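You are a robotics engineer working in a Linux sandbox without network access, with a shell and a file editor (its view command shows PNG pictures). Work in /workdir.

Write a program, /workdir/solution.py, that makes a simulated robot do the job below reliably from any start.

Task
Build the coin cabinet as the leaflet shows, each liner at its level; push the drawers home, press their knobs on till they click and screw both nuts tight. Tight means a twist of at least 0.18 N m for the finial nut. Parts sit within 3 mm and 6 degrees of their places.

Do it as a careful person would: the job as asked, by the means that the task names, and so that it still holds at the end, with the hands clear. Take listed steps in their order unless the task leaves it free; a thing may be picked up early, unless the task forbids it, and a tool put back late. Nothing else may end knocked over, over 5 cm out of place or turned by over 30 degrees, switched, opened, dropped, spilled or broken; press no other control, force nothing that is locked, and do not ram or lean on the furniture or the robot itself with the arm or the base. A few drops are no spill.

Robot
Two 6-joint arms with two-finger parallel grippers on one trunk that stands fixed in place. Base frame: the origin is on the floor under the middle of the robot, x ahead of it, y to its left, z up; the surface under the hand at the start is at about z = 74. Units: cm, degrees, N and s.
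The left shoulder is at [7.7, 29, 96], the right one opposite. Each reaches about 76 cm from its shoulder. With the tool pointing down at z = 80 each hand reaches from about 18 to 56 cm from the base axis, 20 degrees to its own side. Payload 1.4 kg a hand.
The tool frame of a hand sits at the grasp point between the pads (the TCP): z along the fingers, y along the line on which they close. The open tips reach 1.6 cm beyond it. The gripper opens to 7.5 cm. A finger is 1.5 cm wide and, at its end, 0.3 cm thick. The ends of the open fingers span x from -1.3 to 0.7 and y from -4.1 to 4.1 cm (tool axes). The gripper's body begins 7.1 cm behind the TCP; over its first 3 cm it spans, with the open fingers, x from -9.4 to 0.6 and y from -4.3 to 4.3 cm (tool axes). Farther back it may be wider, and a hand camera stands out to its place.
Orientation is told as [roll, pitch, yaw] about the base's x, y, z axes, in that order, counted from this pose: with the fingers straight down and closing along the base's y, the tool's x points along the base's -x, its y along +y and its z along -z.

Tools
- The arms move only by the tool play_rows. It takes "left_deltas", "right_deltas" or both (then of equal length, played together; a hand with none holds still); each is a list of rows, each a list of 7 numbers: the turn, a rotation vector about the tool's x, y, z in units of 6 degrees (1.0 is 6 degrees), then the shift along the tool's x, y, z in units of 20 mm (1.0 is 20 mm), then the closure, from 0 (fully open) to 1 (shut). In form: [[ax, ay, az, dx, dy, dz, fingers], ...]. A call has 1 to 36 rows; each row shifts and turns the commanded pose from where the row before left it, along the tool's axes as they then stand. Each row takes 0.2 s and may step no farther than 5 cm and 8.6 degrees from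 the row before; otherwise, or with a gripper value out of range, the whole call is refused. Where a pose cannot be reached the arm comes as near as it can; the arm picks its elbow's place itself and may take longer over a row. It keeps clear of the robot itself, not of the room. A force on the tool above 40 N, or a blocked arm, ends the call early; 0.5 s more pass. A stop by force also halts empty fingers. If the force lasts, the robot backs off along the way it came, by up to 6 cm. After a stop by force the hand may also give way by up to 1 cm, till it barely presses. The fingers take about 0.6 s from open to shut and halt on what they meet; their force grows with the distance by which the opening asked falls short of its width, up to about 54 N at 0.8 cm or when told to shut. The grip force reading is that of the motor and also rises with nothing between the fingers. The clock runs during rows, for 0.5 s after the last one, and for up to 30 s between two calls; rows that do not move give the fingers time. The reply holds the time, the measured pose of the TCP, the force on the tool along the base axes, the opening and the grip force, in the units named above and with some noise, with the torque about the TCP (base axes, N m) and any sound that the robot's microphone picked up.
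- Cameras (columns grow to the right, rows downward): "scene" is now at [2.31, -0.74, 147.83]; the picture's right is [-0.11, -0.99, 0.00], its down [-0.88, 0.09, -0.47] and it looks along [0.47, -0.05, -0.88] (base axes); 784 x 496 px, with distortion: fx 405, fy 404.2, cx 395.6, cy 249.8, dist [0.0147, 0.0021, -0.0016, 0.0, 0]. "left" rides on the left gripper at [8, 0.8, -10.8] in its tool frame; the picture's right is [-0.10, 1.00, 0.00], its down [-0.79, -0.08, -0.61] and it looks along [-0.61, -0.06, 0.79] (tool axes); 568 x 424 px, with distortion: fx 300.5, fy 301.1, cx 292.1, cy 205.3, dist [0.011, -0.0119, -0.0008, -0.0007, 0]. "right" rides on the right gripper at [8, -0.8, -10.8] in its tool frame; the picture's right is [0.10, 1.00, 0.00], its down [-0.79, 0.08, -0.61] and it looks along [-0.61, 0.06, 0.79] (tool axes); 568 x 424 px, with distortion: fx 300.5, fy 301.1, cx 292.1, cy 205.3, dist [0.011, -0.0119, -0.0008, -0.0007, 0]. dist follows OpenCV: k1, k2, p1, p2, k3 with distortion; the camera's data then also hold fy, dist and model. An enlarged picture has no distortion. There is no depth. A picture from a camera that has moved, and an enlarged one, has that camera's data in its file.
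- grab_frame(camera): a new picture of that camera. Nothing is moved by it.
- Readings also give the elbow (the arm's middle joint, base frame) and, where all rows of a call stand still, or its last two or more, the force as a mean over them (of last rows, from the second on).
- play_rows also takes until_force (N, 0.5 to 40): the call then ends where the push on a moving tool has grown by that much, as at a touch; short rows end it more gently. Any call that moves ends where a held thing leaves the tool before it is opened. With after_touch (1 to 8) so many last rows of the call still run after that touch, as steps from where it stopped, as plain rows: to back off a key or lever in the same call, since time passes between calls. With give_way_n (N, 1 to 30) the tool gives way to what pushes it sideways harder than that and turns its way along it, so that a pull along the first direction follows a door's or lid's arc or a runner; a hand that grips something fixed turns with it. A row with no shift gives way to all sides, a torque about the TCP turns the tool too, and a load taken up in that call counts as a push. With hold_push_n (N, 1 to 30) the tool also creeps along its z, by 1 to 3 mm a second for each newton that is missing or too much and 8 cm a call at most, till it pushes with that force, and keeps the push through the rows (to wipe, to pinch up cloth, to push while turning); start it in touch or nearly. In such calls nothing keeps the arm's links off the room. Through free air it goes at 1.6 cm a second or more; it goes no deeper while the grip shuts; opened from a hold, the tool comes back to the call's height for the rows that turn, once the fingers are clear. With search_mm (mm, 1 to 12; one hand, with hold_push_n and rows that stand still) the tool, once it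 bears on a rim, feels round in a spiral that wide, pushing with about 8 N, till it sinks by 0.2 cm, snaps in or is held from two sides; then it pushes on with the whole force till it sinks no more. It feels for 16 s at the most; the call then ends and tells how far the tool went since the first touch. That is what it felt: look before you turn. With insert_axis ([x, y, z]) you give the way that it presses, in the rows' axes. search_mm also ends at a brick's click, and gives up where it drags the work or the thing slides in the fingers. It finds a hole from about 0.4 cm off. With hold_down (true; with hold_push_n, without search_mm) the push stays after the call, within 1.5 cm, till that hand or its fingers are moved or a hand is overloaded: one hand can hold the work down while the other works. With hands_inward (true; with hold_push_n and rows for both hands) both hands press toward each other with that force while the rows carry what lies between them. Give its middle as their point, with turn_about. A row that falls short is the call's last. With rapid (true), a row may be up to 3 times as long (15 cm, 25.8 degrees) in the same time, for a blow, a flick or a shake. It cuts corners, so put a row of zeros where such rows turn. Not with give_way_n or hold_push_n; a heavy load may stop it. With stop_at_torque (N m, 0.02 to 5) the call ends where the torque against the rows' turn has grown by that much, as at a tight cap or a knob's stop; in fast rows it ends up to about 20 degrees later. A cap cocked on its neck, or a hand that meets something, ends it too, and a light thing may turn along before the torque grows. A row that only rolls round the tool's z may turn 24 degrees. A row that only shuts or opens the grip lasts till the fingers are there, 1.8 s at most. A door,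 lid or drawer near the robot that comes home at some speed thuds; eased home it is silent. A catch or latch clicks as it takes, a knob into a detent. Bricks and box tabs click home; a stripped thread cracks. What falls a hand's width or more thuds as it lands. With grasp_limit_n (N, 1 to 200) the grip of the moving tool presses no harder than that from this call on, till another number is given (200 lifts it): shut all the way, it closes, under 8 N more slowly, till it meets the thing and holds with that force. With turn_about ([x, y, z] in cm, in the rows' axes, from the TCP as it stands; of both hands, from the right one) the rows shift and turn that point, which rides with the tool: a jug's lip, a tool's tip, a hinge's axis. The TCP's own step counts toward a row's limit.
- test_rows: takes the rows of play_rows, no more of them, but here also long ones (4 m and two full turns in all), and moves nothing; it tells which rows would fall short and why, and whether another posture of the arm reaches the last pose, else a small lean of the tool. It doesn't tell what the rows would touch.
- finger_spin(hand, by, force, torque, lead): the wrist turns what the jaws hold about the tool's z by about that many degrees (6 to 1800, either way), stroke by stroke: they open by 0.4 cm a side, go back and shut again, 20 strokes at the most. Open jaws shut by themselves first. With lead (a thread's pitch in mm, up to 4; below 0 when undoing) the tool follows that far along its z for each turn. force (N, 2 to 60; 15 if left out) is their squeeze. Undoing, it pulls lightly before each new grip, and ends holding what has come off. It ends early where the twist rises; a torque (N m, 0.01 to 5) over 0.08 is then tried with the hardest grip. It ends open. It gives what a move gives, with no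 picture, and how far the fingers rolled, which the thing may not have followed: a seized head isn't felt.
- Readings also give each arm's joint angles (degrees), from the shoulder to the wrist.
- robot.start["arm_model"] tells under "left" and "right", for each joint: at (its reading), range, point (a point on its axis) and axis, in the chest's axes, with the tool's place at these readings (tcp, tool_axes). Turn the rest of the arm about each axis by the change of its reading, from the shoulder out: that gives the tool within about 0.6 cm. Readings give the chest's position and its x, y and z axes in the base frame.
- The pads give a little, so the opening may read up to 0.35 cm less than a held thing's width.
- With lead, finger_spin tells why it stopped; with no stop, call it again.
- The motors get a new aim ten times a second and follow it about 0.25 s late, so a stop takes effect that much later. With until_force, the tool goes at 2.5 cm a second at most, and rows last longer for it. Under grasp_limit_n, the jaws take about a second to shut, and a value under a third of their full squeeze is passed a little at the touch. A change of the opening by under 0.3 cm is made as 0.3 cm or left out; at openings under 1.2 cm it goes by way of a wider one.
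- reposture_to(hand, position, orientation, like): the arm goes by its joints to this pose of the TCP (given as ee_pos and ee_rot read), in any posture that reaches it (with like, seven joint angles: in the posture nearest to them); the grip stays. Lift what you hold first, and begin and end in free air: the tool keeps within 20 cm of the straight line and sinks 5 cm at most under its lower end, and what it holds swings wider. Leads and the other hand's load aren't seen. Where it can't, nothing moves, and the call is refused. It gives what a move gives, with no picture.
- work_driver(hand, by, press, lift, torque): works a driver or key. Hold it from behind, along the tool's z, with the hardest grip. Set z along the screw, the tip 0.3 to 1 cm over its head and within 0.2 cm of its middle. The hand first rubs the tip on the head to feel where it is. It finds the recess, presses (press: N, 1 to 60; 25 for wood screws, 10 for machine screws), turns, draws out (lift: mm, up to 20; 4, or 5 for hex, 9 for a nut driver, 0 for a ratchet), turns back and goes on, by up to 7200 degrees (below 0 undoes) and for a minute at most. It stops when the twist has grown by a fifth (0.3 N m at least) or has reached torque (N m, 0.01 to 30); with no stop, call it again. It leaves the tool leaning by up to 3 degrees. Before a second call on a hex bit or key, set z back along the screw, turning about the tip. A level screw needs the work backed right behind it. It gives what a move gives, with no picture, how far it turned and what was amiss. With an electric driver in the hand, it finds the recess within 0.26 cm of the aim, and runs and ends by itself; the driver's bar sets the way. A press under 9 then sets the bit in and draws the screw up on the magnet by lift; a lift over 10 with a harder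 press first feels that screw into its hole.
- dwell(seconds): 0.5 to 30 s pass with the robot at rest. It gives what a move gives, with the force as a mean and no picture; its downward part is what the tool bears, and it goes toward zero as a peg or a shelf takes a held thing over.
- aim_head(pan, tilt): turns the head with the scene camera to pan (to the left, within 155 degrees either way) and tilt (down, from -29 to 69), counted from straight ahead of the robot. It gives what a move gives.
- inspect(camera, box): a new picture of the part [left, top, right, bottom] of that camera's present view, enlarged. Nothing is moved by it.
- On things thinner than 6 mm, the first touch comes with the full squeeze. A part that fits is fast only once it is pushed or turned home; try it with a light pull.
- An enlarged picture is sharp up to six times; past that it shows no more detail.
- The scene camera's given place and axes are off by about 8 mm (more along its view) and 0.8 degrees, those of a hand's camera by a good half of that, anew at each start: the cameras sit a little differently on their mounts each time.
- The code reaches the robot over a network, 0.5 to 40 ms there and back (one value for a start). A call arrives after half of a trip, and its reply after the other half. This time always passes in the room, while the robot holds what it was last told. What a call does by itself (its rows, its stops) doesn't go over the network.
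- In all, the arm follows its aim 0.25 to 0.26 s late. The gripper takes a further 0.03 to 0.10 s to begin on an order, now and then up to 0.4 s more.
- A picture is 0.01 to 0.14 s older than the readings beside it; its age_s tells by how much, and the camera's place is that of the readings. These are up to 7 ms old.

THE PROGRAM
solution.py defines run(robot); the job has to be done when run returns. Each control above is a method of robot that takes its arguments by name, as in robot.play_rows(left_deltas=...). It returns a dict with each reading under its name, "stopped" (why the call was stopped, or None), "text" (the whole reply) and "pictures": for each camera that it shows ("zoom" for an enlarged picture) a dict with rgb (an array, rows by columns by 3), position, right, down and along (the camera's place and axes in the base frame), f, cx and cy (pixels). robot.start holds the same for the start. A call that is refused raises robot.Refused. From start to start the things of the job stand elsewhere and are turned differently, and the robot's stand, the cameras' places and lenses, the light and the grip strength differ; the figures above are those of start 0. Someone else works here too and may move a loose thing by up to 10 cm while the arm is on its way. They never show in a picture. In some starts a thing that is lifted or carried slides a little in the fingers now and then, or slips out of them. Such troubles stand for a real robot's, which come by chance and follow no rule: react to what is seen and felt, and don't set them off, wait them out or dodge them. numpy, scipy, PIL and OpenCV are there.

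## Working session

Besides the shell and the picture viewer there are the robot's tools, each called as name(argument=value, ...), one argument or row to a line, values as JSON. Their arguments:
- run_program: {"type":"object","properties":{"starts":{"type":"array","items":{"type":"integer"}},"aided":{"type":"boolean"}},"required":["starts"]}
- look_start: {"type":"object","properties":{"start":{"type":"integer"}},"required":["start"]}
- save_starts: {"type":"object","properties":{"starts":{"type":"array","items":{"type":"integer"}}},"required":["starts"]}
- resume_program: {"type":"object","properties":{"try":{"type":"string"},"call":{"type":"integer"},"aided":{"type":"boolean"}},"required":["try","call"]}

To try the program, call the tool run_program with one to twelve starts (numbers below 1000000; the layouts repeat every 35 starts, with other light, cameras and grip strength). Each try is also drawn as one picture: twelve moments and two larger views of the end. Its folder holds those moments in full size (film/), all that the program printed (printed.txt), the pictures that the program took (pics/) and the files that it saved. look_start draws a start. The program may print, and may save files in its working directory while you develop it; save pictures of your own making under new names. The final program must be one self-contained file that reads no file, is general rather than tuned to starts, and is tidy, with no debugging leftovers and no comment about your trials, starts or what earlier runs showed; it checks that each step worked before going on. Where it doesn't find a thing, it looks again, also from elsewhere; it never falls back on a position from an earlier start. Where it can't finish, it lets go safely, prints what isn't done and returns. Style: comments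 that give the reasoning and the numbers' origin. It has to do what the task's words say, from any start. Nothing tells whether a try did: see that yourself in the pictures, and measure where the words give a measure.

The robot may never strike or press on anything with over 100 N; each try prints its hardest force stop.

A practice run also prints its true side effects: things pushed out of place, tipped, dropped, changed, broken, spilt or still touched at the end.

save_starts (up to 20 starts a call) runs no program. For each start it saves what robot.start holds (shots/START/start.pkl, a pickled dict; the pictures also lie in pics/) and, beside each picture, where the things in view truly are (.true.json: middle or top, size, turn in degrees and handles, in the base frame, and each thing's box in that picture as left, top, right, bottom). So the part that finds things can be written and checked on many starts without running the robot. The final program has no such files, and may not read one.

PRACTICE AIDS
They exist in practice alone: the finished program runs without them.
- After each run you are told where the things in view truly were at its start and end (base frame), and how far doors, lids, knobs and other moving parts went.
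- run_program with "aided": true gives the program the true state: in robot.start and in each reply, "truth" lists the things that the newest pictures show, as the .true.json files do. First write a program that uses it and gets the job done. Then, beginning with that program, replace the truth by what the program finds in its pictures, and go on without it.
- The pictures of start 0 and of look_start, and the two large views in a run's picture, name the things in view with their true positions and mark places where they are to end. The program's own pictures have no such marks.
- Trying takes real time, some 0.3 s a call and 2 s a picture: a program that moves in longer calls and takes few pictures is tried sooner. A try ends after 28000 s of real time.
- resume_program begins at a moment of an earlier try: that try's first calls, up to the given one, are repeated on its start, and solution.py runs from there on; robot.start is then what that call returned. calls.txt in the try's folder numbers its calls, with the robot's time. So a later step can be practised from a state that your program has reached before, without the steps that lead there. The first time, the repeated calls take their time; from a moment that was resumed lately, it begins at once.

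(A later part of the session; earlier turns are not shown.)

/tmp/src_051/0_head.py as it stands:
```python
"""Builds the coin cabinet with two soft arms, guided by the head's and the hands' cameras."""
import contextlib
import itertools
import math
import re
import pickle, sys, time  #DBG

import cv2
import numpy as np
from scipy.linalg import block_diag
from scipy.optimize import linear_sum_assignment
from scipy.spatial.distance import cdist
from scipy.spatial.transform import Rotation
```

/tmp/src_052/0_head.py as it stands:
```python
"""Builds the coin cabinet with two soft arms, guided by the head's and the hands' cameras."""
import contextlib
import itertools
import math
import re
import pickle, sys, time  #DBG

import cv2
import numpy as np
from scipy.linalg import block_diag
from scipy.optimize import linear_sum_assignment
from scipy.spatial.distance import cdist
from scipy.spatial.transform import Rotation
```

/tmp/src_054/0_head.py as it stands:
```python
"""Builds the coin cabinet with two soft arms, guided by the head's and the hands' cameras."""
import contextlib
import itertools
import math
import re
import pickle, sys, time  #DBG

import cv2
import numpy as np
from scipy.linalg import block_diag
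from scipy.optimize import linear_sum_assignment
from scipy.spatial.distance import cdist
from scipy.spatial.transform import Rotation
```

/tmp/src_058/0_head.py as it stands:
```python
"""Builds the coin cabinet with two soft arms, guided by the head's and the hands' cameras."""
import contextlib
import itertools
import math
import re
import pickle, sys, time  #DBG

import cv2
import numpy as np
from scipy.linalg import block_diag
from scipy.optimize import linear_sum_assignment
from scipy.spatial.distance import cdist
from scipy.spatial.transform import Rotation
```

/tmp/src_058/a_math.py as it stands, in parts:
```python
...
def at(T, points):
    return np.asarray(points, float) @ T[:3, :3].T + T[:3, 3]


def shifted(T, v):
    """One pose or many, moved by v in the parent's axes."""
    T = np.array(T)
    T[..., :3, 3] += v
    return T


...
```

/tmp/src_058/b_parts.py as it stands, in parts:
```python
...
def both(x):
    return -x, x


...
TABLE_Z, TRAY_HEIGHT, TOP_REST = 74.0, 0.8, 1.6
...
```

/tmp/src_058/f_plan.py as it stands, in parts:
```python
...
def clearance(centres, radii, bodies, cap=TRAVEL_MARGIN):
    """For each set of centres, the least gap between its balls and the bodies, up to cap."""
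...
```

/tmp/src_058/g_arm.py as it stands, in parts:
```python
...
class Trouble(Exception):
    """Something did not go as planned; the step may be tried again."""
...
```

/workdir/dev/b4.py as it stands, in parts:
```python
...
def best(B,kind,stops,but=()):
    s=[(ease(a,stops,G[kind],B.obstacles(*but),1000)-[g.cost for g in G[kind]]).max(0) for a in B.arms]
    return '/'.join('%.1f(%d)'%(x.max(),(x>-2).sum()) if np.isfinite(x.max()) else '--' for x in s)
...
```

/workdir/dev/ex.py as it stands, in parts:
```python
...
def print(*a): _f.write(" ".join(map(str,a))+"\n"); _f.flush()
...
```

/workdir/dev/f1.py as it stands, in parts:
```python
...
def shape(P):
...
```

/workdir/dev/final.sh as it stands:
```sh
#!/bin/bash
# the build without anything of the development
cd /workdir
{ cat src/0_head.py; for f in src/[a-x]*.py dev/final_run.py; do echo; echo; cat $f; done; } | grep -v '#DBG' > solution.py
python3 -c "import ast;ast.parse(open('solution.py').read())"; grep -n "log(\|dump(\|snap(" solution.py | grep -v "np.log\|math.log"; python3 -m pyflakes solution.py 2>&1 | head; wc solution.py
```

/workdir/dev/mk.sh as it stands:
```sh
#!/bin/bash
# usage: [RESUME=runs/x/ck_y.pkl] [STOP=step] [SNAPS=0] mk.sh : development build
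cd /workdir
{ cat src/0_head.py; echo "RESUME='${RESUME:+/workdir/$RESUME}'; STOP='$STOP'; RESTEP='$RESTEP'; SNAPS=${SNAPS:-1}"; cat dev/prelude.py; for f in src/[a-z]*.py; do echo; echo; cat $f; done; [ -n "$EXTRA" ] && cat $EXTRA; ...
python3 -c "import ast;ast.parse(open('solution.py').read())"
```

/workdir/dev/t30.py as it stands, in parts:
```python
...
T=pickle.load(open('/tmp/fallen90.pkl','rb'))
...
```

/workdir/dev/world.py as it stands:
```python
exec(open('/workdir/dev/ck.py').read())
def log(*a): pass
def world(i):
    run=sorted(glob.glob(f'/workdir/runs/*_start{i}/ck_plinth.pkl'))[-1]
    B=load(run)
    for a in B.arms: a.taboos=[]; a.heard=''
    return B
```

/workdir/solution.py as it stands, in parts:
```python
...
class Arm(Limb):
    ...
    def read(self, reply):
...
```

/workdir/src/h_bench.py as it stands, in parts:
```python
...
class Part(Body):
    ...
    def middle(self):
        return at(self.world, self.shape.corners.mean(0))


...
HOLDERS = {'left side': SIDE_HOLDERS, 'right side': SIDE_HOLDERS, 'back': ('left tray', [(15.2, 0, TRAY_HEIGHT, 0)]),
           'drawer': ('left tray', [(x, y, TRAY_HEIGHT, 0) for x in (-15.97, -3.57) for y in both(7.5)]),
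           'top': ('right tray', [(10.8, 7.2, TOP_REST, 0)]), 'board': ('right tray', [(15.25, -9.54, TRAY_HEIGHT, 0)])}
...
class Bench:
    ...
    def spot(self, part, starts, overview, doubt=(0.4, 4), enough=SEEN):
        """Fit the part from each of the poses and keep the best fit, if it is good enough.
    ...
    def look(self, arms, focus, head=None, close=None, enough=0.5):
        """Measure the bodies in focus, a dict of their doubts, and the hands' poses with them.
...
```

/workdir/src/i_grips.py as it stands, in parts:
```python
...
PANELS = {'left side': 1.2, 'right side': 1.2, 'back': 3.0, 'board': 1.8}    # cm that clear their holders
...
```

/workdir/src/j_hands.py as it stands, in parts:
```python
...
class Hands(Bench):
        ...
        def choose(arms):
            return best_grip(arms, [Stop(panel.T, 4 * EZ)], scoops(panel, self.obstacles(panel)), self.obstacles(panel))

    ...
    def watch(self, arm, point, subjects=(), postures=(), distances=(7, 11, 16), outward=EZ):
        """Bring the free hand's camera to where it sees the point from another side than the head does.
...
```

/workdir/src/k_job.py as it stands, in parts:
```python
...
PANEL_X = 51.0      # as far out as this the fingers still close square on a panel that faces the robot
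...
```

View /workdir/runs/063_start90/film.png

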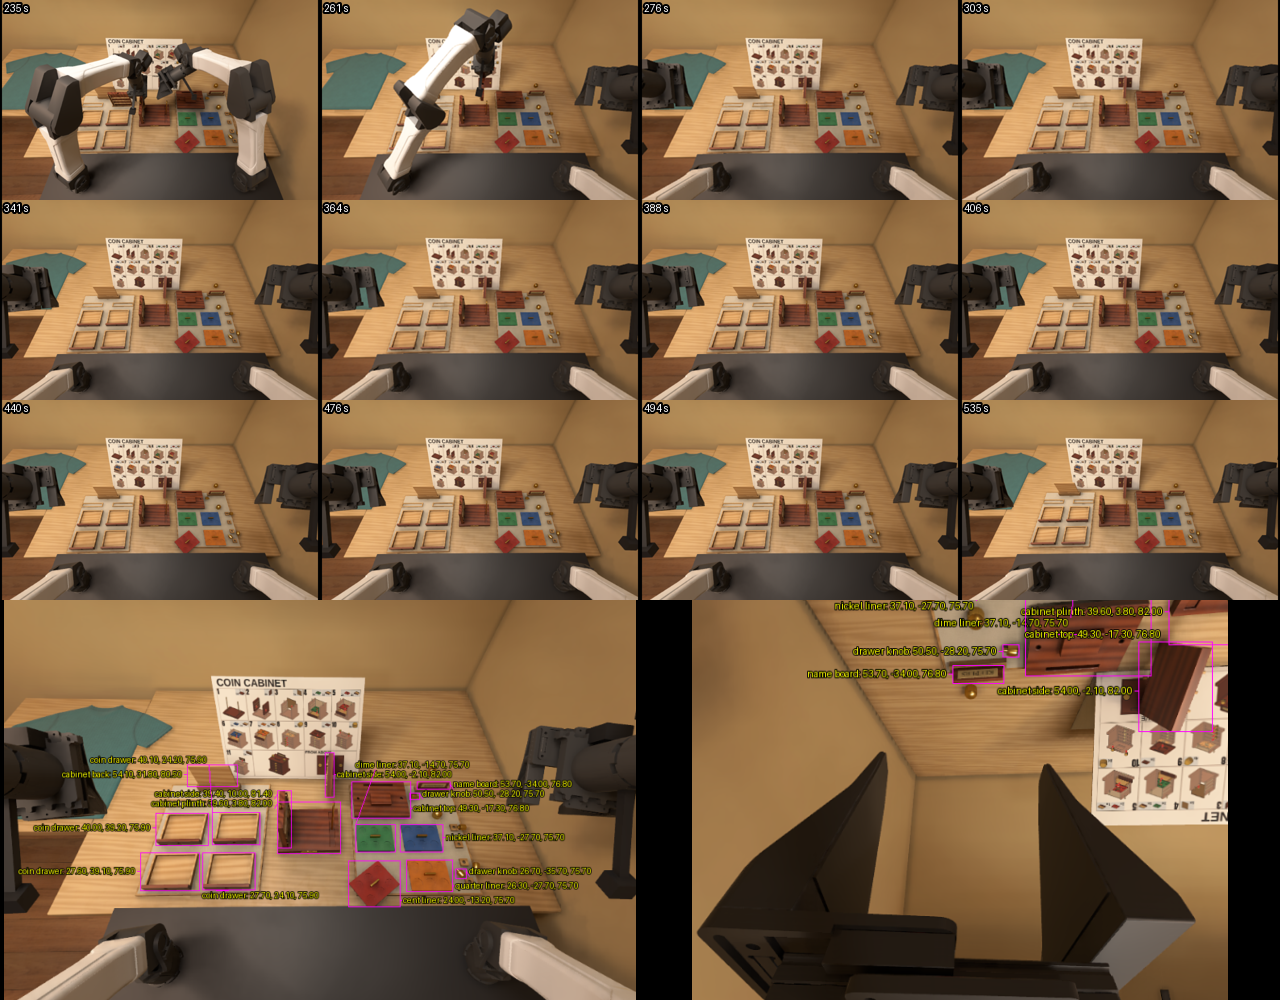

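```bash
cd /workdir && awk '/look #15/{f=1} f' runs/063_start90/dbg.txt | grep "spot right side\|look #\|TROUBLE\|looked" | awk '{ if ($0 ~ /spot/) { n=NF; if ($(n-2) > 0.6) print } else print }' | cut -c1-160 | head -60; ls runs/063_start90/s | head -30
```

```text
 look #15 c221 False [0.74, 0.62, 0.73] right [ 0.01 -0.   -0.03 -0.13  0.02 -0.08] 
   spot right side [70.06 17.83 74.62] 96 0.73 322 True
   spot right side [68.71 19.26 76.  ] 94 0.69 351 True
   spot right side [67.47 17.23 77.38] 95 0.72 318 True
   spot right side [63.97 13.91 75.07] 1 0.76 395 True
   spot right side [63.09 13.78 75.74] 3 0.75 395 True
   spot right side [61.97 13.07 77.31] 1 0.75 398 True
   spot right side [64.21 15.61 74.82] -1 0.71 376 True
   spot right side [63.29 15.55 75.54] 1 0.68 360 True
   spot right side [62.83 15.05 76.09] 0 0.68 358 True
   spot right side [64.46 11.65 74.45] 3 0.67 353 True
   spot right side [63.03 11.43 75.8 ] 4 0.68 359 True
   spot right side [62.13 11.25 77.08] 4 0.69 366 True
   spot right side [40.01 10.83 74.  ] -178 0.89 104 True
   spot right side [59.23  0.12 74.02] -90 0.69 229 True
   spot right side [70.06 17.83 74.62] 96 0.73 322 True
   spot right side [68.71 19.26 76.  ] 94 0.69 351 True
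   spot right side [67.47 17.23 77.38] 95 0.72 318 True
   spot right side [63.97 13.91 75.07] 1 0.76 395 True
   spot right side [63.09 13.78 75.74] 3 0.75 395 True
   spot right side [61.97 13.07 77.31] 1 0.75 398 True
   spot right side [64.21 15.61 74.82] -1 0.71 376 True
   spot right side [63.29 15.55 75.54] 1 0.68 360 True
   spot right side [62.83 15.05 76.09] 0 0.68 358 True
   spot right side [64.46 11.65 74.45] 3 0.67 353 True
   spot right side [63.03 11.43 75.8 ] 4 0.68 359 True
   spot right side [62.13 11.25 77.08] 4 0.69 366 True
 look #16 c240 True [0.9] left [-0.11  0.12 -0.12  0.25  0.05 -0.36] | 93 92 96 82 86 98
   spot right side [39.74 30.   77.73] 89 0.64 225 False
   spot right side [40.13 30.2  77.87] 91 0.63 221 False
   spot right side [35.19 26.26 76.43] 87 0.61 209 False
   spot right side [34.76 30.37 78.35] 90 0.61 195 False
   spot right side [36.53 26.65 76.71] 89 0.63 211 False
   spot right side [38.02 30.32 78.29] 91 0.62 221 False
   spot right side [34.1   4.29 74.57] 94 1.0 6 False
   spot right side [33.81  7.92 74.96] 97 0.86 192 False
   spot right side [32.83 10.2  76.33] 91 0.76 201 True
   spot right side [32.52  4.98 74.64] 89 1.0 5 False
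   spot right side [32.56  8.51 74.34] 89 0.96 163 False
   spot right side [32.6  10.56 76.2 ] 89 0.96 138 True
   spot right side [37.46  3.72 77.  ] 93 0.68 45 False
   spot right side [37.32  7.8  73.31] 94 0.76 153 False
   spot right side [33.81  9.04 73.6 ] 91 0.96 210 False
   spot right side [32.22 11.55 76.47] 81 0.97 130 True
   spot right side [32.73 13.41 76.9 ] 90 0.65 185 False
looked around (2, 14, 0) []
 look #17 c246 True [0.9] left [ 0.15  0.08 -0.11  0.32 -0.22 -0.02] | 90 92 89 89 88 85
   spot right side [34.01  8.16 73.01] 92 0.68 391 False
   spot right side [34.25  8.62 73.27] 87 0.61 350 False
   spot right side [34.47  8.2  72.97] 92 0.67 376 False
TROUBLE right side no hand reaches there 
 look #18 c269 True [0.92] left [-0.02  0.07 -0.07  0.2   0.04  0.14] | 91 94 86 94 90 48
   spot right side [33.88  7.55 72.84] 95 0.7 362 False
   spot right side [34.17  8.15 72.99] 92 0.65 317 False
   spot right side [34.41  7.86 72.43] 92 0.77 260 False
   spot right side [33.82  8.04 73.1 ] 92 0.69 404 False
   spot right side [33.98  7.71 72.59] 93 0.74 262 False
TROUBLE right side no hand reaches there 
 look #19 c292 True [0.93] left [ 0.08  0.02 -0.08 -0.02 -0.28 -0.01] | 93 97 90 92 97 67
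   spot right side [34.41  7.89 72.37] 92 0.77 260 False
001.jpg
001.pkl
002.jpg
002.pkl
003.jpg
003.pkl
004.jpg
004.pkl
005.jpg
005.pkl
006.jpg
006.pkl
007.jpg
007.pkl
008.jpg
008.pkl
009.jpg
009.pkl
010.jpg
010.pkl
011.jpg
011.pkl
012.jpg
012.pkl
013.jpg
013.pkl
014.jpg
014.pkl
015.jpg
015.pkl
```

```bash
cd /workdir && dev/pa <<'E'
@@ h_
<<<<
                crowded |= clearance(part.middle[None, None], np.zeros(1), [p for p in others if p.kind in PANELS] + leaflet)[0] < 0.1
====
                solids = [p for p in others if p.kind in PANELS or part.fallen and p is self.plinth]
                crowded |= clearance(part.middle[None, None], np.zeros(1), solids + leaflet)[0] < 0.1
                crowded |= at(part.T, part.shape.corners)[:, 2].min() < TABLE_Z - 0.8
>>>>
@@ j_
<<<<
        if self.watch(arm, panel.middle, [panel], distances=(16, 20)):
            panel.found = False
            self.look([arm], {}, at(panel.T, panel.shape.corners))
            if not self.spot(panel, [shifted(panel.T, d * ray) for d in (0, *both(0.7), *both(1.4))], None, (0.4, 4, 0.5), 0.6):
                self.false_leads.append(panel.middle)
                raise Trouble(f'the {panel.name} does not lie where it seemed to')
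        arm, way = choose(self.arms)
====
        try:
            if self.watch(arm, panel.middle, [panel], distances=(16, 20)):
                panel.found = False
                self.look([arm], {}, at(panel.T, panel.shape.corners))
                if not self.spot(panel, [shifted(panel.T, d * ray) for d in (0, *both(0.7), *both(1.4))], None, (0.4, 4, 0.5), 0.65):
                    raise Trouble(f'the {panel.name} does not lie where it seemed to')
            arm, way = choose(self.arms)
        except Trouble:
            # Something else may have been taken for it, so the next search looks elsewhere first.
            panel.found = False
            self.false_leads.append(panel.middle)
            raise
>>>>
E
cat dev/x_side.py; cat dev/t28.py; cat dev/dry.sh
```

```text
def run(robot):
    job, _ = dev_job(robot)
    side = job.sides[1]
    seat = Seat(job.in_cabinet(pose((0, -ROD_Y, SIDE_FOOT))), {}, (ROD_TIP - SIDE_FOOT, PLINTH_HEIGHT - SIDE_FOOT))

    def lay(places):
        """Test only: tip the side over at one of the places."""
        for x, y, z, yaw, tilt in places:
            T = job.trays['left tray'].T @ pose((x, y, z), rot(EZ, yaw) @ rot(EX, tilt))
            ends = [Stop(T, 3 * EZ, 0, np.eye(4))]
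            m = job.plan(side, ends, list)
            if m and m.score > -5:
                break
        else:
            raise Trouble('no test place')
        job.take(side, m)
        job.travel(m.arm, m.arm.reach(T @ inv(side.T)))
        m.arm.closure = 0.3
        m.arm.heed(robot.play_rows(**{m.arm.name + '_deltas': m.arm.rows([m.arm.aim] * 4)}))
        m.arm.slide(drawn_back(m.arm.tool.T, 4))
        log('DROPPED', T[:3, 3], yaw, tilt)
        side.attach(None); side.found = False; m.arm.held = None

    def stand():
        job.need(side)
        log('SIDE', side.world[:3, 3], side.world[:3, 1], side.world[:3, 2], snap([job.head_view(at(side.world, side.shape.corners))], [side], job.things()))
        for _ in range(3):
            if not side.fallen:
                return
            arm, stop = job.fetch(side, seat)
            spots = [s for s in job.spots(side) if s.T[0, 3] < 50]
            job.set_down(arm, job.best_stop(arm, spots))

    for i, places in list(enumerate(TESTS))[1:]:
        checkpoint(job, f'lay {i}')
        def once():
            if side.found and not side.fallen and not job.left.held and not job.right.held:
                lay(places)
        job.attempt(f'lay {i}', once)
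        for a in job.arms:
            job.stand_by(a)
        job.survey(job.overview())
        print('stand', i, job.attempt(f'stand {i}', stand))
        if side.fallen or not side.found:
            break
    checkpoint(job, 'end')
    job.finish()


TESTS = [[(x, y, 3.2, yaw, -60) for x in (6, 8) for y in (-7, 0) for yaw in (90, 75, 105)],
         [(x, y, 3.2, yaw, -60) for x in (10, 12) for y in (7, 0) for yaw in (100, 80, 90)],
         [(x, y, 3.2, yaw, 60) for x in (6, 8) for y in (-7, 0) for yaw in (-90, -75, -105)]]
exec(open('/workdir/dev/ck.py').read())
import time
def ov(J,run,first):
    P=pics(run); n=[i for i,p in enumerate(P) if os.path.basename(p).startswith('%03d_scene'%first)][0]
    return Overview([View(pic(p),J.head) for p in P[n:n+13]])
_log=log
def log(*a):
    if a[0]=='   spot' and a[4]>0.7: _log(*a)
for run,ck,first,k in (('058_start90','right_side',241,1),('054_start100','left_side',149,0),('054_start101','right_side',272,1)):
    J=load(f'runs/{run}/ck_{ck}.pkl'); s=J.sides[k]; s.found=False
    if k==0: s.T=flat_pose(31.5,20.5,80,-85)
    elif '90' in run: s.T=shifted(s.T,(-3,-2,6))
    O=ov(J,run,first); t=time.time(); J.search(s,O); print(run,s.found,s.middle,s.T[:3,1],s.T[:3,2],time.time()-t)
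    if s.fallen:
        S=scoops(s,J.obstacles(s)); print('  scoops',len(S))
        try:
            a,w=best_grip(J.arms,[Stop(s.T,4*EZ)],S,J.obstacles(s)); print('  ',a.name,w.final.T[:3,3],w.final.T[:3,2],w.under,w.rise)
        except Trouble as e: print('  ',e)
    if '90' in run:
        vs=sorted(O.views[1:],key=lambda v:-v.shows(v.project(at(s.T,s.shape.corners))[0]).sum())
        show(vs[:2],[s],J.things(),0.8); pickle.dump(s.T,open('/tmp/fallen90.pkl','wb'))
#!/bin/bash
cd /workdir; a=(); b=(); for i in "$@"; do if ((i%2)); then a+=($i); else b+=($i); fi; done
export OMP_NUM_THREADS=1 OPENBLAS_NUM_THREADS=1
python3 dev/b1.py ${a[@]} > v/o1.txt 2>&1 & python3 dev/b1.py ${b[@]} > v/o2.txt 2>&1; wait; cat v/o1.txt v/o2.txt | sort -n | grep -v "^ " | tail -40
```

```bash
cd /workdir && ls -d runs/057* runs/056*; head -2 runs/057*/dbg.txt | cut -c1-200; grep -n "RESUME=" runs/057*/solution.py | head -2; head -2 runs/057*/calls.txt; grep "CHECKPOINT\|SCOOP\|DROPPED\|TROUBLE" runs/057*/dbg.txt | cut -c1-200
```

```text
runs/056_start101
runs/057_start101
=== CHECKPOINT lay 1 call 319 real 42 t None
TAKE right side left score -0.2 tcp [-0.93  0.   11.14] z [-0.26  0.   -0.97] x [-0.97  0.    0.26] to (array([45.79, 44.65, 77.5 ]), 99)
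14:RESUME='/workdir/runs/056_start101/ck_lay_1.pkl'; STOP=''; RESTEP=''; SNAPS=1
1 2.6 s play_rows
2 4.5 s play_rows
=== CHECKPOINT lay 1 call 319 real 42 t None
DROPPED [45.79 44.65 77.5 ] 100 -60
SCOOP left [45.39 43.94 77.47] [-6.65  0.    7.58] [ 0.87  0.   -0.5 ] [ 1.3 -0.  -0. ] [ 2.9  -5.37  0.  ] [ 0.47  0.72 -0.51]
=== CHECKPOINT lay 2 call 414 real 135 t 517.5
DROPPED [41.61 30.75 77.39] -90 60
=== CHECKPOINT end call 499 real 217 t 633.3
```

```bash
cd /workdir && (dev/dry.sh 1 2 > /tmp/dry.txt 2>&1; python3 dev/t28.py > /tmp/t28.txt 2>&1) & cd /workdir && RESUME=runs/056_start101/ck_lay_1.pkl EXTRA=dev/x_side.py dev/mk.sh; head -12 dev/b1.py dev/ck.py
```

```text
==> dev/b1.py <==
# dry planning of the whole job
exec(open('/workdir/dev/world.py').read())
G=grip_table()
def dry(B):
    B.grips=G; out=[]; B.clicked=lambda:False; B.find_in_seat=lambda *a:True; Limb.shyness=0; Limb.taboos=[]
    B.drawers.sort(key=lambda d:(round(at(inv(B.between),d.T[:3,3])[0]/8),d.T[1,3]))
    def routes(p,m):
        a=m.arm; keep=p.T; r=''
        def tr(T):
            q=a.backward(T)[0]; cargo=up=None
            if a.held: cargo=skin(p,a.tool.T); up=p.T[:3,2] if p.kind=='drawer' else None
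            w=a.route(q,B.obstacles(a.tool),m.grip.width+.8,cargo,up); put(T); return '!' if w is None else "'"*max(0,len(w)-4)

==> dev/ck.py <==
# offline: load a checkpoint.  usage: exec(open('dev/ck.py').read()); J=load('runs/..../ck_x.pkl')
import glob,os,sys
exec(open('/workdir/src/0_head.py').read())
RESUME='';STOP='';SNAPS=0
os.makedirs('/tmp/ck',exist_ok=True); os.chdir('/tmp/ck')
exec(open('/workdir/dev/prelude.py').read()); os.chdir('/workdir')
for f in sorted(glob.glob('/workdir/src/[a-z]*.py')): exec(compile(open(f).read(),f,'exec'))
def log(*a): print(*a)
class _R: calls=0
def load(p):
    job,_=_U(open(p,'rb')).load(); job.grips=grip_table(); 'wall' in job.fixtures and setattr(job.fixtures['wall'],'shape',slab(both(70),(-60,-34.5),(0,100))); job.false_leads=getattr(job,'false_leads',[]); return job
def look(p):
```

resume_program(
  try="056_start101",
  call=319,
)

```text
start 101: the program ran to its end; ended at 658 s after 205 calls; force stops 0; side effects: none; picture: runs/064_start101/film.png
truly, at the start (base frame, cm): cabinet plinth middle [49.1, 8.5, 82.0], turned 176.0 degrees; cabinet side middle [52.9, 45.6, 80.8], turned 180.0 degrees; cabinet side middle [52.9, 27.6, 80.8], turned 180.0 degrees; cabinet back middle [58.3, 36.6, 80.5], turned -90.0 degrees; coin drawer middle [31.9, 44.2, 75.9], turned -90.0 degrees; dime liner middle [42.1, -9.7, 75.7], turned -90.0 degrees; coin drawer middle [31.9, 29.2, 75.9], turned -90.0 degrees; cent liner middle [31.3, -9.7, 75.7], turned -90.0 degrees; coin drawer middle [44.3, 44.2, 75.9], turned -90.0 degrees; nickel liner middle [42.1, -22.7, 75.7], turned -90.0 degrees; coin drawer middle [44.3, 29.2, 75.9], turned -90.0 degrees; quarter liner middle [31.3, -22.7, 75.7],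 turned -90.0 degrees; cabinet top middle [54.3, -12.3, 76.8], turned -90.0 degrees; name board middle [58.7, -29.0, 76.8], turned -90.0 degrees; drawer knob middle [29.5, -32.7, 76.1], turned -90.0 degrees; drawer knob middle [34.7, -32.7, 76.1], turned -90.0 degrees
truly, at the end (base frame, cm): cabinet plinth middle [40.3, 9.3, 82.0], turned -101.0 degrees; cabinet side middle [41.6, 15.5, 81.4], turned -101.0 degrees; cabinet side middle [25.5, 8.5, 80.0], turned 0.0 degrees; cabinet back middle [58.1, 36.0, 80.5], turned -92.0 degrees; coin drawer middle [32.0, 44.3, 75.9], turned -92.0 degrees; dime liner middle [42.1, -9.7, 75.7], turned -90.0 degrees; coin drawer middle [31.4, 29.4, 75.9], turned -92.0 degrees; cent liner middle [31.3, -9.7, 75.7], turned -90.0 degrees; coin drawer middle [44.3, 44.1, 75.9], turned -90.0 degrees; nickel liner middle [42.1, -22.7, 75.7], turned -90.0 degrees; coin drawer middle [45.8, 29.4, 75.9], turned -87.0 degrees; quarter liner middle [31.3, -22.7, 75.7], turned -90.0 degrees; cabinet top middle [54.3, -12.3, 76.8], turned -90.0 degrees; name board middle [58.7, -29.0, 76.8], turned -90.0 degrees; drawer knob middle [29.5, -32.7, 76.1], turned -90.0 degrees; drawer knob middle [34.7, -32.7, 76.1], turned -90.0 degrees
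stand 1 True
stand 2 True
```

```bash
cd /workdir; grep "SCOOP\|TROUBLE" runs/064_start101/dbg.txt | cut -c1-200; cat /tmp/dry.txt | cut -c1-400; grep -v "^   spot" /tmp/t28.txt | cut -c1-200; dev/final.sh; cat > /tmp/unused.py <<'E'
import ast,re,collections
src=open('/workdir/solution.py').read(); t=ast.parse(src)
names=collections.Counter(re.findall(r'[A-Za-z_]\w*',re.sub(r'#.*','',src)))
defs=set()
for n in ast.walk(t):
    if isinstance(n,(ast.FunctionDef,ast.ClassDef)): defs.add(n.name)
    if isinstance(n,(ast.Import,ast.ImportFrom)):
        for a in n.names: defs.add((a.asname or a.name).split('.')[0])
for n in t.body:
    if isinstance(n,ast.Assign):
        for x in ast.walk(n):
            if isinstance(x,ast.Name) and isinstance(x.ctx,ast.Store): defs.add(x.id)
print('unused defs',[d for d in defs if names[d]<2 and not d.startswith('__')])
# attributes stored but never loaded
st={n.attr for n in ast.walk(t) if isinstance(n,ast.Attribute) and isinstance(n.ctx,ast.Store)}
ld={n.attr for n in ast.walk(t) if isinstance(n,ast.Attribute) and isinstance(n.ctx,ast.Load)}
print('attrs never read',st-ld)
import builtins,symtable
glob={s.get_name() for s in symtable.symtable(src,'s','exec').get_symbols() if s.is_assigned() or s.is_imported() or s.is_namespace()}
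def walk(tb,path):
    for s in tb.get_symbols():
        if s.is_global() and s.is_referenced() and s.get_name() not in glob and not hasattr(builtins,s.get_name()): print('UNDEFINED',path,s.get_name())
    for c in tb.get_children(): walk(c,path+'.'+c.get_name())
walk(symtable.symtable(src,'s','exec'),'')
for f in ast.walk(t):
    if isinstance(f,ast.FunctionDef):
        S={n.id for n in ast.walk(f) if isinstance(n,ast.Name) and isinstance(n.ctx,ast.Store)}|{a.arg for a in f.args.args}
        L={n.id for n in ast.walk(f) if isinstance(n,ast.Name) and isinstance(n.ctx,ast.Load)}
        u=S-L-{'_','self'}
        if u: print('unused in',f.name,f.lineno,u)
print('long lines',[(i+1,len(l)) for i,l in enumerate(src.split('\n')) if len(l)>140])
E
python3 /tmp/unused.py; grep -n -i "start [0-9]\|trial\|earlier run\|debug\|TODO\|truth\|open(" solution.py
```

```text
SCOOP left [45.17 43.66 77.52] [-6.65  0.    7.58] [ 0.87  0.   -0.5 ] [ 1.3 -0.  -0. ] [ 2.9  -5.37  0.  ] [ 0.5   0.7  -0.51]
Traceback (most recent call last):
Traceback (most recent call last):
TypeError: dry.<locals>.draw() missing 1 required positional argument: 'panel'
TypeError: dry.<locals>.draw() missing 1 required positional argument: 'panel'
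058_start90 True [39.94 23.43 77.22] [ 0.01 -0.   -1.  ] [-1.    0.   -0.01] 6.942326068878174
  scoops 4
   right [-6.65  0.   10.38] [ 0.87  0.   -0.5 ] [ 1.3 -0.  -0. ] [ 2.9  -5.37  0.  ]
054_start100 True [28.54 18.31 80.02] [ 0.98 -0.19 -0.01] [ 0.01 -0.    1.  ] 12.781773328781128
054_start101 True [37.72 30.65 77.46] [-0.11  0.05 -0.99] [-0.99  0.13  0.11] 6.691357135772705
  scoops 145
   left [-4.03  0.   12.65] [ 0.5   0.   -0.87] [-0.  -0.  -1.8] [ 0.   -7.53 -4.46]
720:# Colours as log(red / green), log(blue / green) and log(green), less those of the table top,
python3.13: No module named pyflakes
  3315  22501 176303 solution.py
unused defs []
attrs never read {'torque', 'force'}
unused in guesses 798 {'score'}
unused in looks_home 2672 {'stop'}
long lines [(1612, 143)]
```

```bash
cd /workdir && grep -n "def draw" -A8 dev/b1.py; grep -n "draw" dev/b1.py; grep -n "self.force\|self.torque" src/*; sed -n 795,830p solution.py; sed -n 1612p solution.py; cat src/0_head.py
```

```text
19:    def draw(tray,panel):
20-        d=panel.T[0,3]-PANEL_X
21-        if d<1.5: return
22-        try: best_grip(B.arms,[Stop(panel.T,-EX*(d+1))],hooks(panel.kind),B.obstacles(panel))
23-        except Trouble: out.append('NO HOOK')
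24-        with B.loaded(tray): tray.T=shifted(tray.T,-EX*d)
25-    def back(tray):
26-        d=apart(tray.T,B.homes[tray])[0]
27-        with B.loaded(tray): tray.T=B.homes[tray]
6:    B.drawers.sort(key=lambda d:(round(at(inv(B.between),d.T[:3,3])[0]/8),d.T[1,3]))
11:            if a.held: cargo=skin(p,a.tool.T); up=p.T[:3,2] if p.kind=='drawer' else None
15:        r+=tr(drawn_back(S,m.grip.back)).replace('!','?'); put(shifted(S,m.start.out+.3*EZ)); p.parent=a.tool; p.T=inv(m.grip.T); a.held=p
16:        r+=tr(shifted(E,m.end.out*(1+.3/np.linalg.norm(m.end.out)))); a.held=p.parent=None; p.T=m.end.T; put(drawn_back(E,m.grip.back+.3))
19:    def draw(tray,panel):
47:    B.fit_part=go; B.draw_near=draw; B.put_back=back; B.set_aside=aside
56:    B.screw_tight=lambda n: out.append('span%d'%B.longest_stroke(n)[0]); B.check_drawers=lambda:None
63:        draw(B.trays['right tray'],B.board)
src/g_arm.py:80:        self.force = np.array(reply.get(self.name + '_mean force', reply[self.name + '_wrist_force']))
src/g_arm.py:81:        self.torque = np.array(reply[self.name + '_torque'])
        like = cv2.blur(likeness(colour, material), (5, 5)) if material else 0 * xx
        return np.rint(100 * np.array(layers + [like, 1 - like])[:, ::POOL, ::POOL]).astype(np.int16)

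    def guesses(self, kind, foot, yaws, count, near=None, known=(), attitude=None):
        """The poses at which the kind's upper face matches best, within near = (point, radius).

        attitude is the pose at the origin of a part that is not upright.
        """
        shape, (height, material) = SHAPES[kind], FACES[kind]
        if attitude is None:
            attitude = np.eye(4)
        else:
            height = at(attitude, corners(shape.lo[0], shape.hi[0]))[:, 2].max()
        points, along = at(attitude, shape.points), shape.along @ attitude[:3, :3].T
        on_face = np.flatnonzero(np.abs(points[:, 2] - height) < 1e-6)
        on_face = on_face[np.linspace(0, len(on_face) - 1, 90).astype(int)]
        lo, hi = points[on_face, :2].min(0), points[on_face, :2].max(0)
        inset = np.minimum(0.8, (hi - lo) / 2)
        rim = np.array([(a, b) for a in np.linspace(0, 1, 9) for b in np.linspace(0, 1, 9) if {a, b} & {0, 1}])
        spots = np.vstack([points[on_face, :2], lo + inset + rim * (hi - lo - 2 * inset), lo - 0.8 + rim * (hi - lo + 1.6)])
        headings = np.arctan2(along[on_face, 1], along[on_face, 0])
        pad = 66
        layers = np.pad(self.layers(foot + height, material, known), ((0, 0), (pad, pad), (pad, pad)))
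        rows, columns = np.array(MAP_SIZE) // POOL
        scores = np.zeros((len(yaws), rows, columns), np.int16)
        for score, yaw in zip(scores, np.radians(yaws)):
            cells = np.rint(spots @ turn(yaw * EZ)[:2, :2].T / (MAP_STEP * POOL)).astype(int) + pad
            which = np.r_[np.rint((headings + yaw) * 8 / np.pi).astype(int) % 8, [8] * len(rim), [9] * len(rim)]
            for k, (i, j) in zip(which, cells):
                score += layers[k, i:i + rows, j:j + columns]
        places = np.moveaxis(np.mgrid[:rows, :columns], 0, -1) * MAP_STEP * POOL + MAP_CORNER
        if near is not None:
            scores[:, np.linalg.norm(places - near[0][:2], axis=-1) > near[1]] = 0
        found = []
        for _ in range(count):
            k, i, j = np.unravel_index(scores.argmax(), scores.shape)
                    self.spot(part, [p.T for p in probes[:5] if p.name == best.name and p.merit > best.merit - 0.04], overview, (0.05, 4), 0.4)
"""Builds the coin cabinet with two soft arms, guided by the head's and the hands' cameras."""
import contextlib
import itertools
import math
import re
import pickle, sys, time  #DBG

import cv2
import numpy as np
from scipy.linalg import block_diag
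from scipy.optimize import linear_sum_assignment
from scipy.spatial.distance import cdist
from scipy.spatial.transform import Rotation
```

```bash
cd /workdir && cat src/g_arm.py
```

```text
# ---------------------------------------------------------------------------
# Driving an arm
# ---------------------------------------------------------------------------
TIPS = ((0, 0, FINGERTIP), (0, 0, -2), (-2, 0, 0))      # points that span the pads


class Trouble(Exception):
    """Something did not go as planned; the step may be tried again."""


class Link:
    """The robot's controls, with a record of the sounds in all replies, since a click may come while a picture is taken."""

    def __init__(self, robot):
        self.robot, self.heard = robot, ''

    def call(self, control, **arguments):
        reply = getattr(self.robot, control)(**arguments)
        self.heard += str(reply.get('heard', ''))
        return reply

    def picture(self, camera):
        return self.call('grab_frame', camera=camera)['pictures'][camera]

    def enlarged(self, camera, view, points):
        """A new view of that part of the camera's view in which the points lie."""
        pixels = np.clip(view.project(np.asarray(points))[0], 0, view.size)
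        middle, span = (pixels.max(0) + pixels.min(0)) / 2, np.ptp(pixels, axis=0)
        # Enlarging stays sharp up to six times.
        half = view.size * np.clip((span / view.size).max() + 0.02, 1 / 6, 1) / 2
        middle = np.clip(middle, half, view.size - half)
        box = [int(c) for c in (*(middle - half), *(middle + half))]
        return View(self.call('inspect', camera=camera, box=box)['pictures']['zoom'], view.camera)


def finger_outline():
    """The edges of the open fingers that the hand's own camera sees against the room."""
    s = Shape()
    s.step = 0.1
    inner = [(-3.933, 0, -3), (-2.987, 0, -1.5), (-2.06, 0, 0), (-0.652, 0, 1.6), (0.519, 0, 1.6)]
    outer = [(0.519 + 0.046 * (FINGERTIP - z), y, z) for z, y in
             ((1.6, 0.203), (0.3, 0.412), (-1, 0.557), (-2.3, 0.981), (-3.6, 1.481), (-4.9, 1.949))]
    for hand, chain in itertools.product(both(1), (inner, outer)):
        points = (np.array(chain) + (0, 3.805, 0)) * (1, hand, 1)
            s.edge(a, b)
    return s


def read_pose(reply, name):
    R = Rotation.from_euler('xyz', reply[name + '_ee_rot'], degrees=True).as_matrix()
    return pose(reply[name + '_ee_pos'], R @ np.diag([-1.0, 1, -1]))


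class Arm(Limb):
    # N m for each degree by which a joint is held off its aim, from pressing on the table.
    STIFFNESS = np.array([5.0, 6.0, 5.0, 0.5, 0.32, 0.19])

    def __init__(self, link, start, name, side):
        super().__init__(side)
        self.link, self.name, self.closure = link, name, 0.0
        self.held, self.grip = None, None
        self.tool = Body(name + ' hand')
        self.q = self.aim = posture(read_pose(start, name), self.base)[0]
        self.read(start)
        # The camera's true place on the hand shows in where it sees the fingers.
        picture = start['pictures'][name]
        self.camera = Body(name + ' camera', None, inv(read_pose(start, name)) @ camera_pose(picture),
                           spread(0.5, 0.5), self.tool)
        dark = np.clip(picture['rgb'].max(2, keepdims=True), 55, 120).repeat(3, 2)
        fit([View({**picture, 'rgb': dark}, self.camera)], [Body('fingers', finger_outline(), parent=self.tool)],
            [self.camera], [])

    def read(self, reply):
        q = posture(read_pose(reply, self.name), self.base)[0]
        kept = np.r_[np.ones(12), np.full(6, math.exp(-np.abs(q - self.q) @ JOINT_REACH / 40))]
        self.errors = self.errors * kept
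        self.doubt = self.doubt * np.outer(kept, kept) + np.diag((1 - kept ** 2) * np.r_[np.zeros(12), self.DRIFT ** 2])
        self.q, self.opening = q, reply[self.name + '_opening']
        self.force = np.array(reply.get(self.name + '_mean force', reply[self.name + '_wrist_force']))
        self.torque = np.array(reply[self.name + '_torque'])
        self.tool.T = self.forward(q)[1]

    def expect(self):
        """Make ready for a fit: how unsure the hand's pose is. Returns its slopes by the errors."""
        T = self.tool.T = self.forward(self.q)[1]
        J = np.array([gap(self.forward(self.q, self.errors + 1e-4 * e)[1], T) for e in np.eye(18)]).T / 1e-4
        self.doubt[12:, 12:] += np.diag((0.25 * self.DRIFT) ** 2)
        self.tool.cov = J @ self.doubt @ J.T
        return J

    def learn(self, J):
        """Carry the pose that a fit found for the hand over into the errors (a Kalman step)."""
        gain = self.doubt @ J.T @ np.linalg.inv(self.tool.cov)
        self.errors = self.errors + gain @ gap(self.tool.T, self.forward(self.q)[1])
        self.doubt = self.doubt - gain @ (self.tool.cov - self.tool.found_cov) @ gain.T
        self.tool.T = self.forward(self.q)[1]

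    def view(self, points=None):
        """A picture from the hand's camera, enlarged round the points if there are any."""
        if points is None:
            view = self.wide = View(self.link.picture(self.name), self.camera)
        else:
            view = self.link.enlarged(self.name, self.wide, points)
        solids = [corners((-9.4, -4.5, -8.5), (1.1, 4.5, -6.5))]
        for hand, pair in itertools.product(both(1), zip(FINGER, FINGER[1:])):
            solids.append([(x, hand * (self.opening / 2 + y), z) for z, lo, hi, t in pair for x in (lo, hi) for y in (0, t)])
        for solid in solids:
            view.cover(at(self.tool.T, solid))
        view.usable = cv2.erode(view.usable, np.ones((5, 5)))
        view.cover_balls(*self.other.balls())
        return view

    def rows(self, aims):
        T = skeleton(np.vstack([self.aim, aims]), self.base)[1]
        steps = [inv(A) @ B for A, B in zip(T, T[1:])]
        self.aim = np.array(aims[-1])
        return [[float(v) for v in (*np.degrees(rotvec(D)) / 6, *D[:3, 3] / 2, self.closure)] for D in steps]

    def holds(self):
        """Whether the fingers are still as far apart as the held part is wide; the pads give by up to 0.35 cm."""
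        return self.held is not None and self.opening > max(self.grip.width - 0.4, self.grip.width / 3)

    def heed(self, reply):
        """Take in the readings after a move. Returns why it was stopped, if it was."""
        self.read(reply)
        self.other.read(reply)
        # A row that is out of reach also ends the call.
        stopped = reply['stopped'] or next((f'fell short in {why}' for key, why in reply.items() if 'out of reach' in key), None)
        if stopped:
            self.aim = self.q
            self.shyness += 0.5 * ("robot's body" in stopped)
        return stopped

    def play(self, aims, **options):
        """Run through the aims, one a row. A stop is trouble, unless the held part has only shifted in the fingers."""
        # The first aim may be more than a row away.
        aims = np.vstack([self.paced(aims[:1], 18), *aims[1:]])
        while len(aims):
            rows = {self.name + '_deltas': self.rows(aims[:36])}
            stopped, done = self.heed(self.link.call('play_rows', **rows, **options)), 36
            if stopped:
                row = re.search(r'row (\d+).*left the tool', stopped)
                if not (row and self.holds()):
                    raise Trouble(f'the {self.name} arm {stopped}')
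                done = int(row[1])
            aims = np.vstack([self.paced([aims[done - 1]], 6), *aims[done:]]) if stopped else aims[done:]

    def twist(self, way, torque):
        """Turn through the postures, one a row, from where the hand is. Returns whether the torque grew by so much."""
        self.aim = way[0]
        stopped = self.heed(self.link.call('play_rows', **{self.name + '_deltas': self.rows(way[1:])}, stop_at_torque=torque))
        if stopped and 'torque' not in stopped:
            raise Trouble(f'the {self.name} arm {stopped}')
        return bool(stopped)

    def paced(self, way, speed, start=None):
        """Aims, one a row, that run from the present aim through the postures at speed (cm/s)."""
        way = np.vstack([self.aim if start is None else start, way])
        fine = np.vstack([way[:1]] + [np.linspace(a, b, 2 + int(np.abs(b - a).max()))[1:] for a, b in zip(way, way[1:])])
        T = skeleton(fine, self.base)[1]
        shift = np.linalg.norm(np.diff(T[:, :3, 3], axis=0), axis=1)
        angle = np.degrees(Rotation.from_matrix(T[1:, :3, :3] @ np.swapaxes(T[:-1, :3, :3], 1, 2)).magnitude())
        # A row lasts 0.2 s and may turn by 8.6 degrees. The first and last rows are shorter.
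        clock = np.r_[0, np.cumsum(np.maximum(shift / (0.2 * speed), angle / min(8, speed)) + 1e-9)]
        for n in itertools.count(1):
            share = np.minimum(1, np.minimum(np.arange(1, n + 1), np.arange(n, 0, -1)) / 2.5)
            if share.sum() >= clock[-1]:
                times = np.cumsum(share) * clock[-1] / share.sum()
                return np.array([np.interp(times, clock, joint) for joint in fine.T]).T

    def follow(self, way, speed=18):
        """Run through the postures in free air, slowing down at each so as not to cut its corner."""
        # At rest in free air a joint stays within its friction of the aim; if not, the aim is misjudged.
        if np.any(np.abs(self.aim - self.q) > (0.7, 0.9, 0.9, 1.5, 1.5, 1.5)):
            self.aim = self.q
        aims = np.vstack([self.aim] + [self.paced([b], speed, a) for a, b in zip([self.aim, *way], way)])
        try:
            self.play(aims[1:])
        except Trouble:
            # The way that it came is known to be free.
            k = (np.abs(aims - self.q) @ JOINT_REACH).argmin()
            if k > 1 and (self.holds() or not self.held):
                self.play(self.paced(aims[max(k - 4, 0):k - 1][::-1], 6))
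            raise

    def relax(self):
        """Take the aim back to where the arm is, so that it presses on nothing."""
        self.play(self.paced([self.q], 6))

    def reach(self, poses):
        q, slack = self.backward(np.array(poses))
        if np.min(slack) < -1:
            raise Trouble(f'the {self.name} arm cannot reach there')
        return q

    def slide(self, T, speed=6):
        """Go straight to the pose, keeping the lag by which the arm now trails its aim."""
        self.play(self.paced(self.reach(line(self.tool.T, T)) + self.aim - self.q, speed))

    def miss(self, T, points):
        """How far the worst of the points (in the tool's frame) lies from where T would put it."""
        return np.linalg.norm(at(T, points) - at(self.tool.T, points), axis=1).max()

    def settle(self, T, points=TIPS, within=0.07, tries=6):
        """Creep onto the pose. The joints stick and slip by a millimetre, so this takes a few goes."""
        if self.miss(T, points) > 5:
            raise Trouble(f'the {self.name} hand is far from where it should be')
        if self.miss(T, points) > 0.5:
            self.slide(T)
        for _ in range(tries):
            if self.miss(T, points) < within:
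                break
            self.play(self.paced([self.aim + 0.7 * (self.reach(T) - self.q)], 6))

    def lead(self, force, point):
        """By how much the aim has to lead for the hand to exert the force (N) at a point."""
        T, local = self.tool.T, at(inv(self.tool.T), point)
        moves = (at_many(self.forward(self.q + 1e-3 * np.eye(6))[1], local) - at(T, local)) / math.radians(1e-3)
        return moves @ force / 100 / self.STIFFNESS

    def softness(self, direction, point):
        """By how many cm the point gives way for each newton along the direction."""
        ahead = self.forward(self.q + self.lead(direction, point))[1]
        return (at(ahead @ inv(self.tool.T), point) - point) @ direction

    def open_to(self, opening, **options):
        self.closure = float(np.clip(1 - opening / FULL_OPENING, 0, 1))
        self.play([self.aim], **options)


def at_many(T, point):
    return T[:, :3, :3] @ point + T[:, :3, 3]
```

```bash
cd /workdir && dev/pa <<'E'
@@ g_
<<<<
reply[self.name + '_wrist_force']))
        self.torque = np.array(reply[self.name + '_torque'])
====
reply[self.name + '_wrist_force']))  #DBG
        self.torque = np.array(reply[self.name + '_torque'])  #DBG
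>>>>
@@ h_
<<<<
                    self.spot(part, [p.T for p in probes[:5] if p.name == best.name and p.merit > best.merit - 0.04], overview, (0.05, 4), 0.4)
====
                    starts = [p.T for p in probes[:5] if p.name == best.name and p.merit > best.merit - 0.04]
                    self.spot(part, starts, overview, (0.05, 4), 0.4)
>>>>
@@ dev/b1.py
<<<<
    def draw(tray,panel):
        d=panel.T[0,3]-PANEL_X
====
    def draw(panel,x=PANEL_X):
        tray=B.trays[HOLDERS[panel.kind][0]]
        d=panel.T[0,3]-x
>>>>
<<<<
draw(B.trays['right tray'],B.board)
====
draw(B.board)
>>>>
E
timeout 200 dev/dry.sh 1 2 | cut -c1-600; dev/final.sh 2>&1 | tail -1; python3 /tmp/unused.py
```

```text
The knob 1 is pressed on as far as it goes, but no click was heard.
The knob 1 is pressed on as far as it goes, but no click was heard.
The knob 2 is pressed on as far as it goes, but no click was heard.
The knob 2 is pressed on as far as it goes, but no click was heard.
The knob 3 is pressed on as far as it goes, but no click was heard.
The knob 3 is pressed on as far as it goes, but no click was heard.
The knob 4 is pressed on as far as it goes, but no click was heard.
The knob 4 is pressed on as far as it goes, but no click was heard.
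1 [49. -1.] L:l0.5 R:r0.3 B:l0.9 G:r0.4'' D:l0.9 R:r3.7>l0.1 D:l0.5 B:r3.8>l0.2 D:l0.3 O:r3.8>l0.1 D:l0.4 K:r0.5' K:r0.6 K:r2.1 K:r2.6 T:r0.2 N:r0.5 span234 N:r0.5 span150 B:r0.6 23s
2 [34. 14.] L:l2.3 R:l0.2' B:l0.3' G:l0.1 D:l4.5>l1.1 R:l0.2' D:l0.5 B:l0.2 D:l0.5 aside l1.1 O:r4.7>l0.2 D:l0.3 K:l2.0 K:r0.7 K:r0.9' K:r1.1 T:l0.2 N:r0.5 span234 N:l0.5 span234 B:r0.8 24s
  3314  22490 176175 solution.py
unused defs []
attrs never read set()
unused in guesses 798 {'score'}
unused in looks_home 2671 {'stop'}
long lines []
```

```bash
cd /workdir && rm -rf /tmp/src_B && cp -r src /tmp/src_B && cp solution.py /tmp/final_B.py && grep -c "DBG" solution.py
```

```text
0
```

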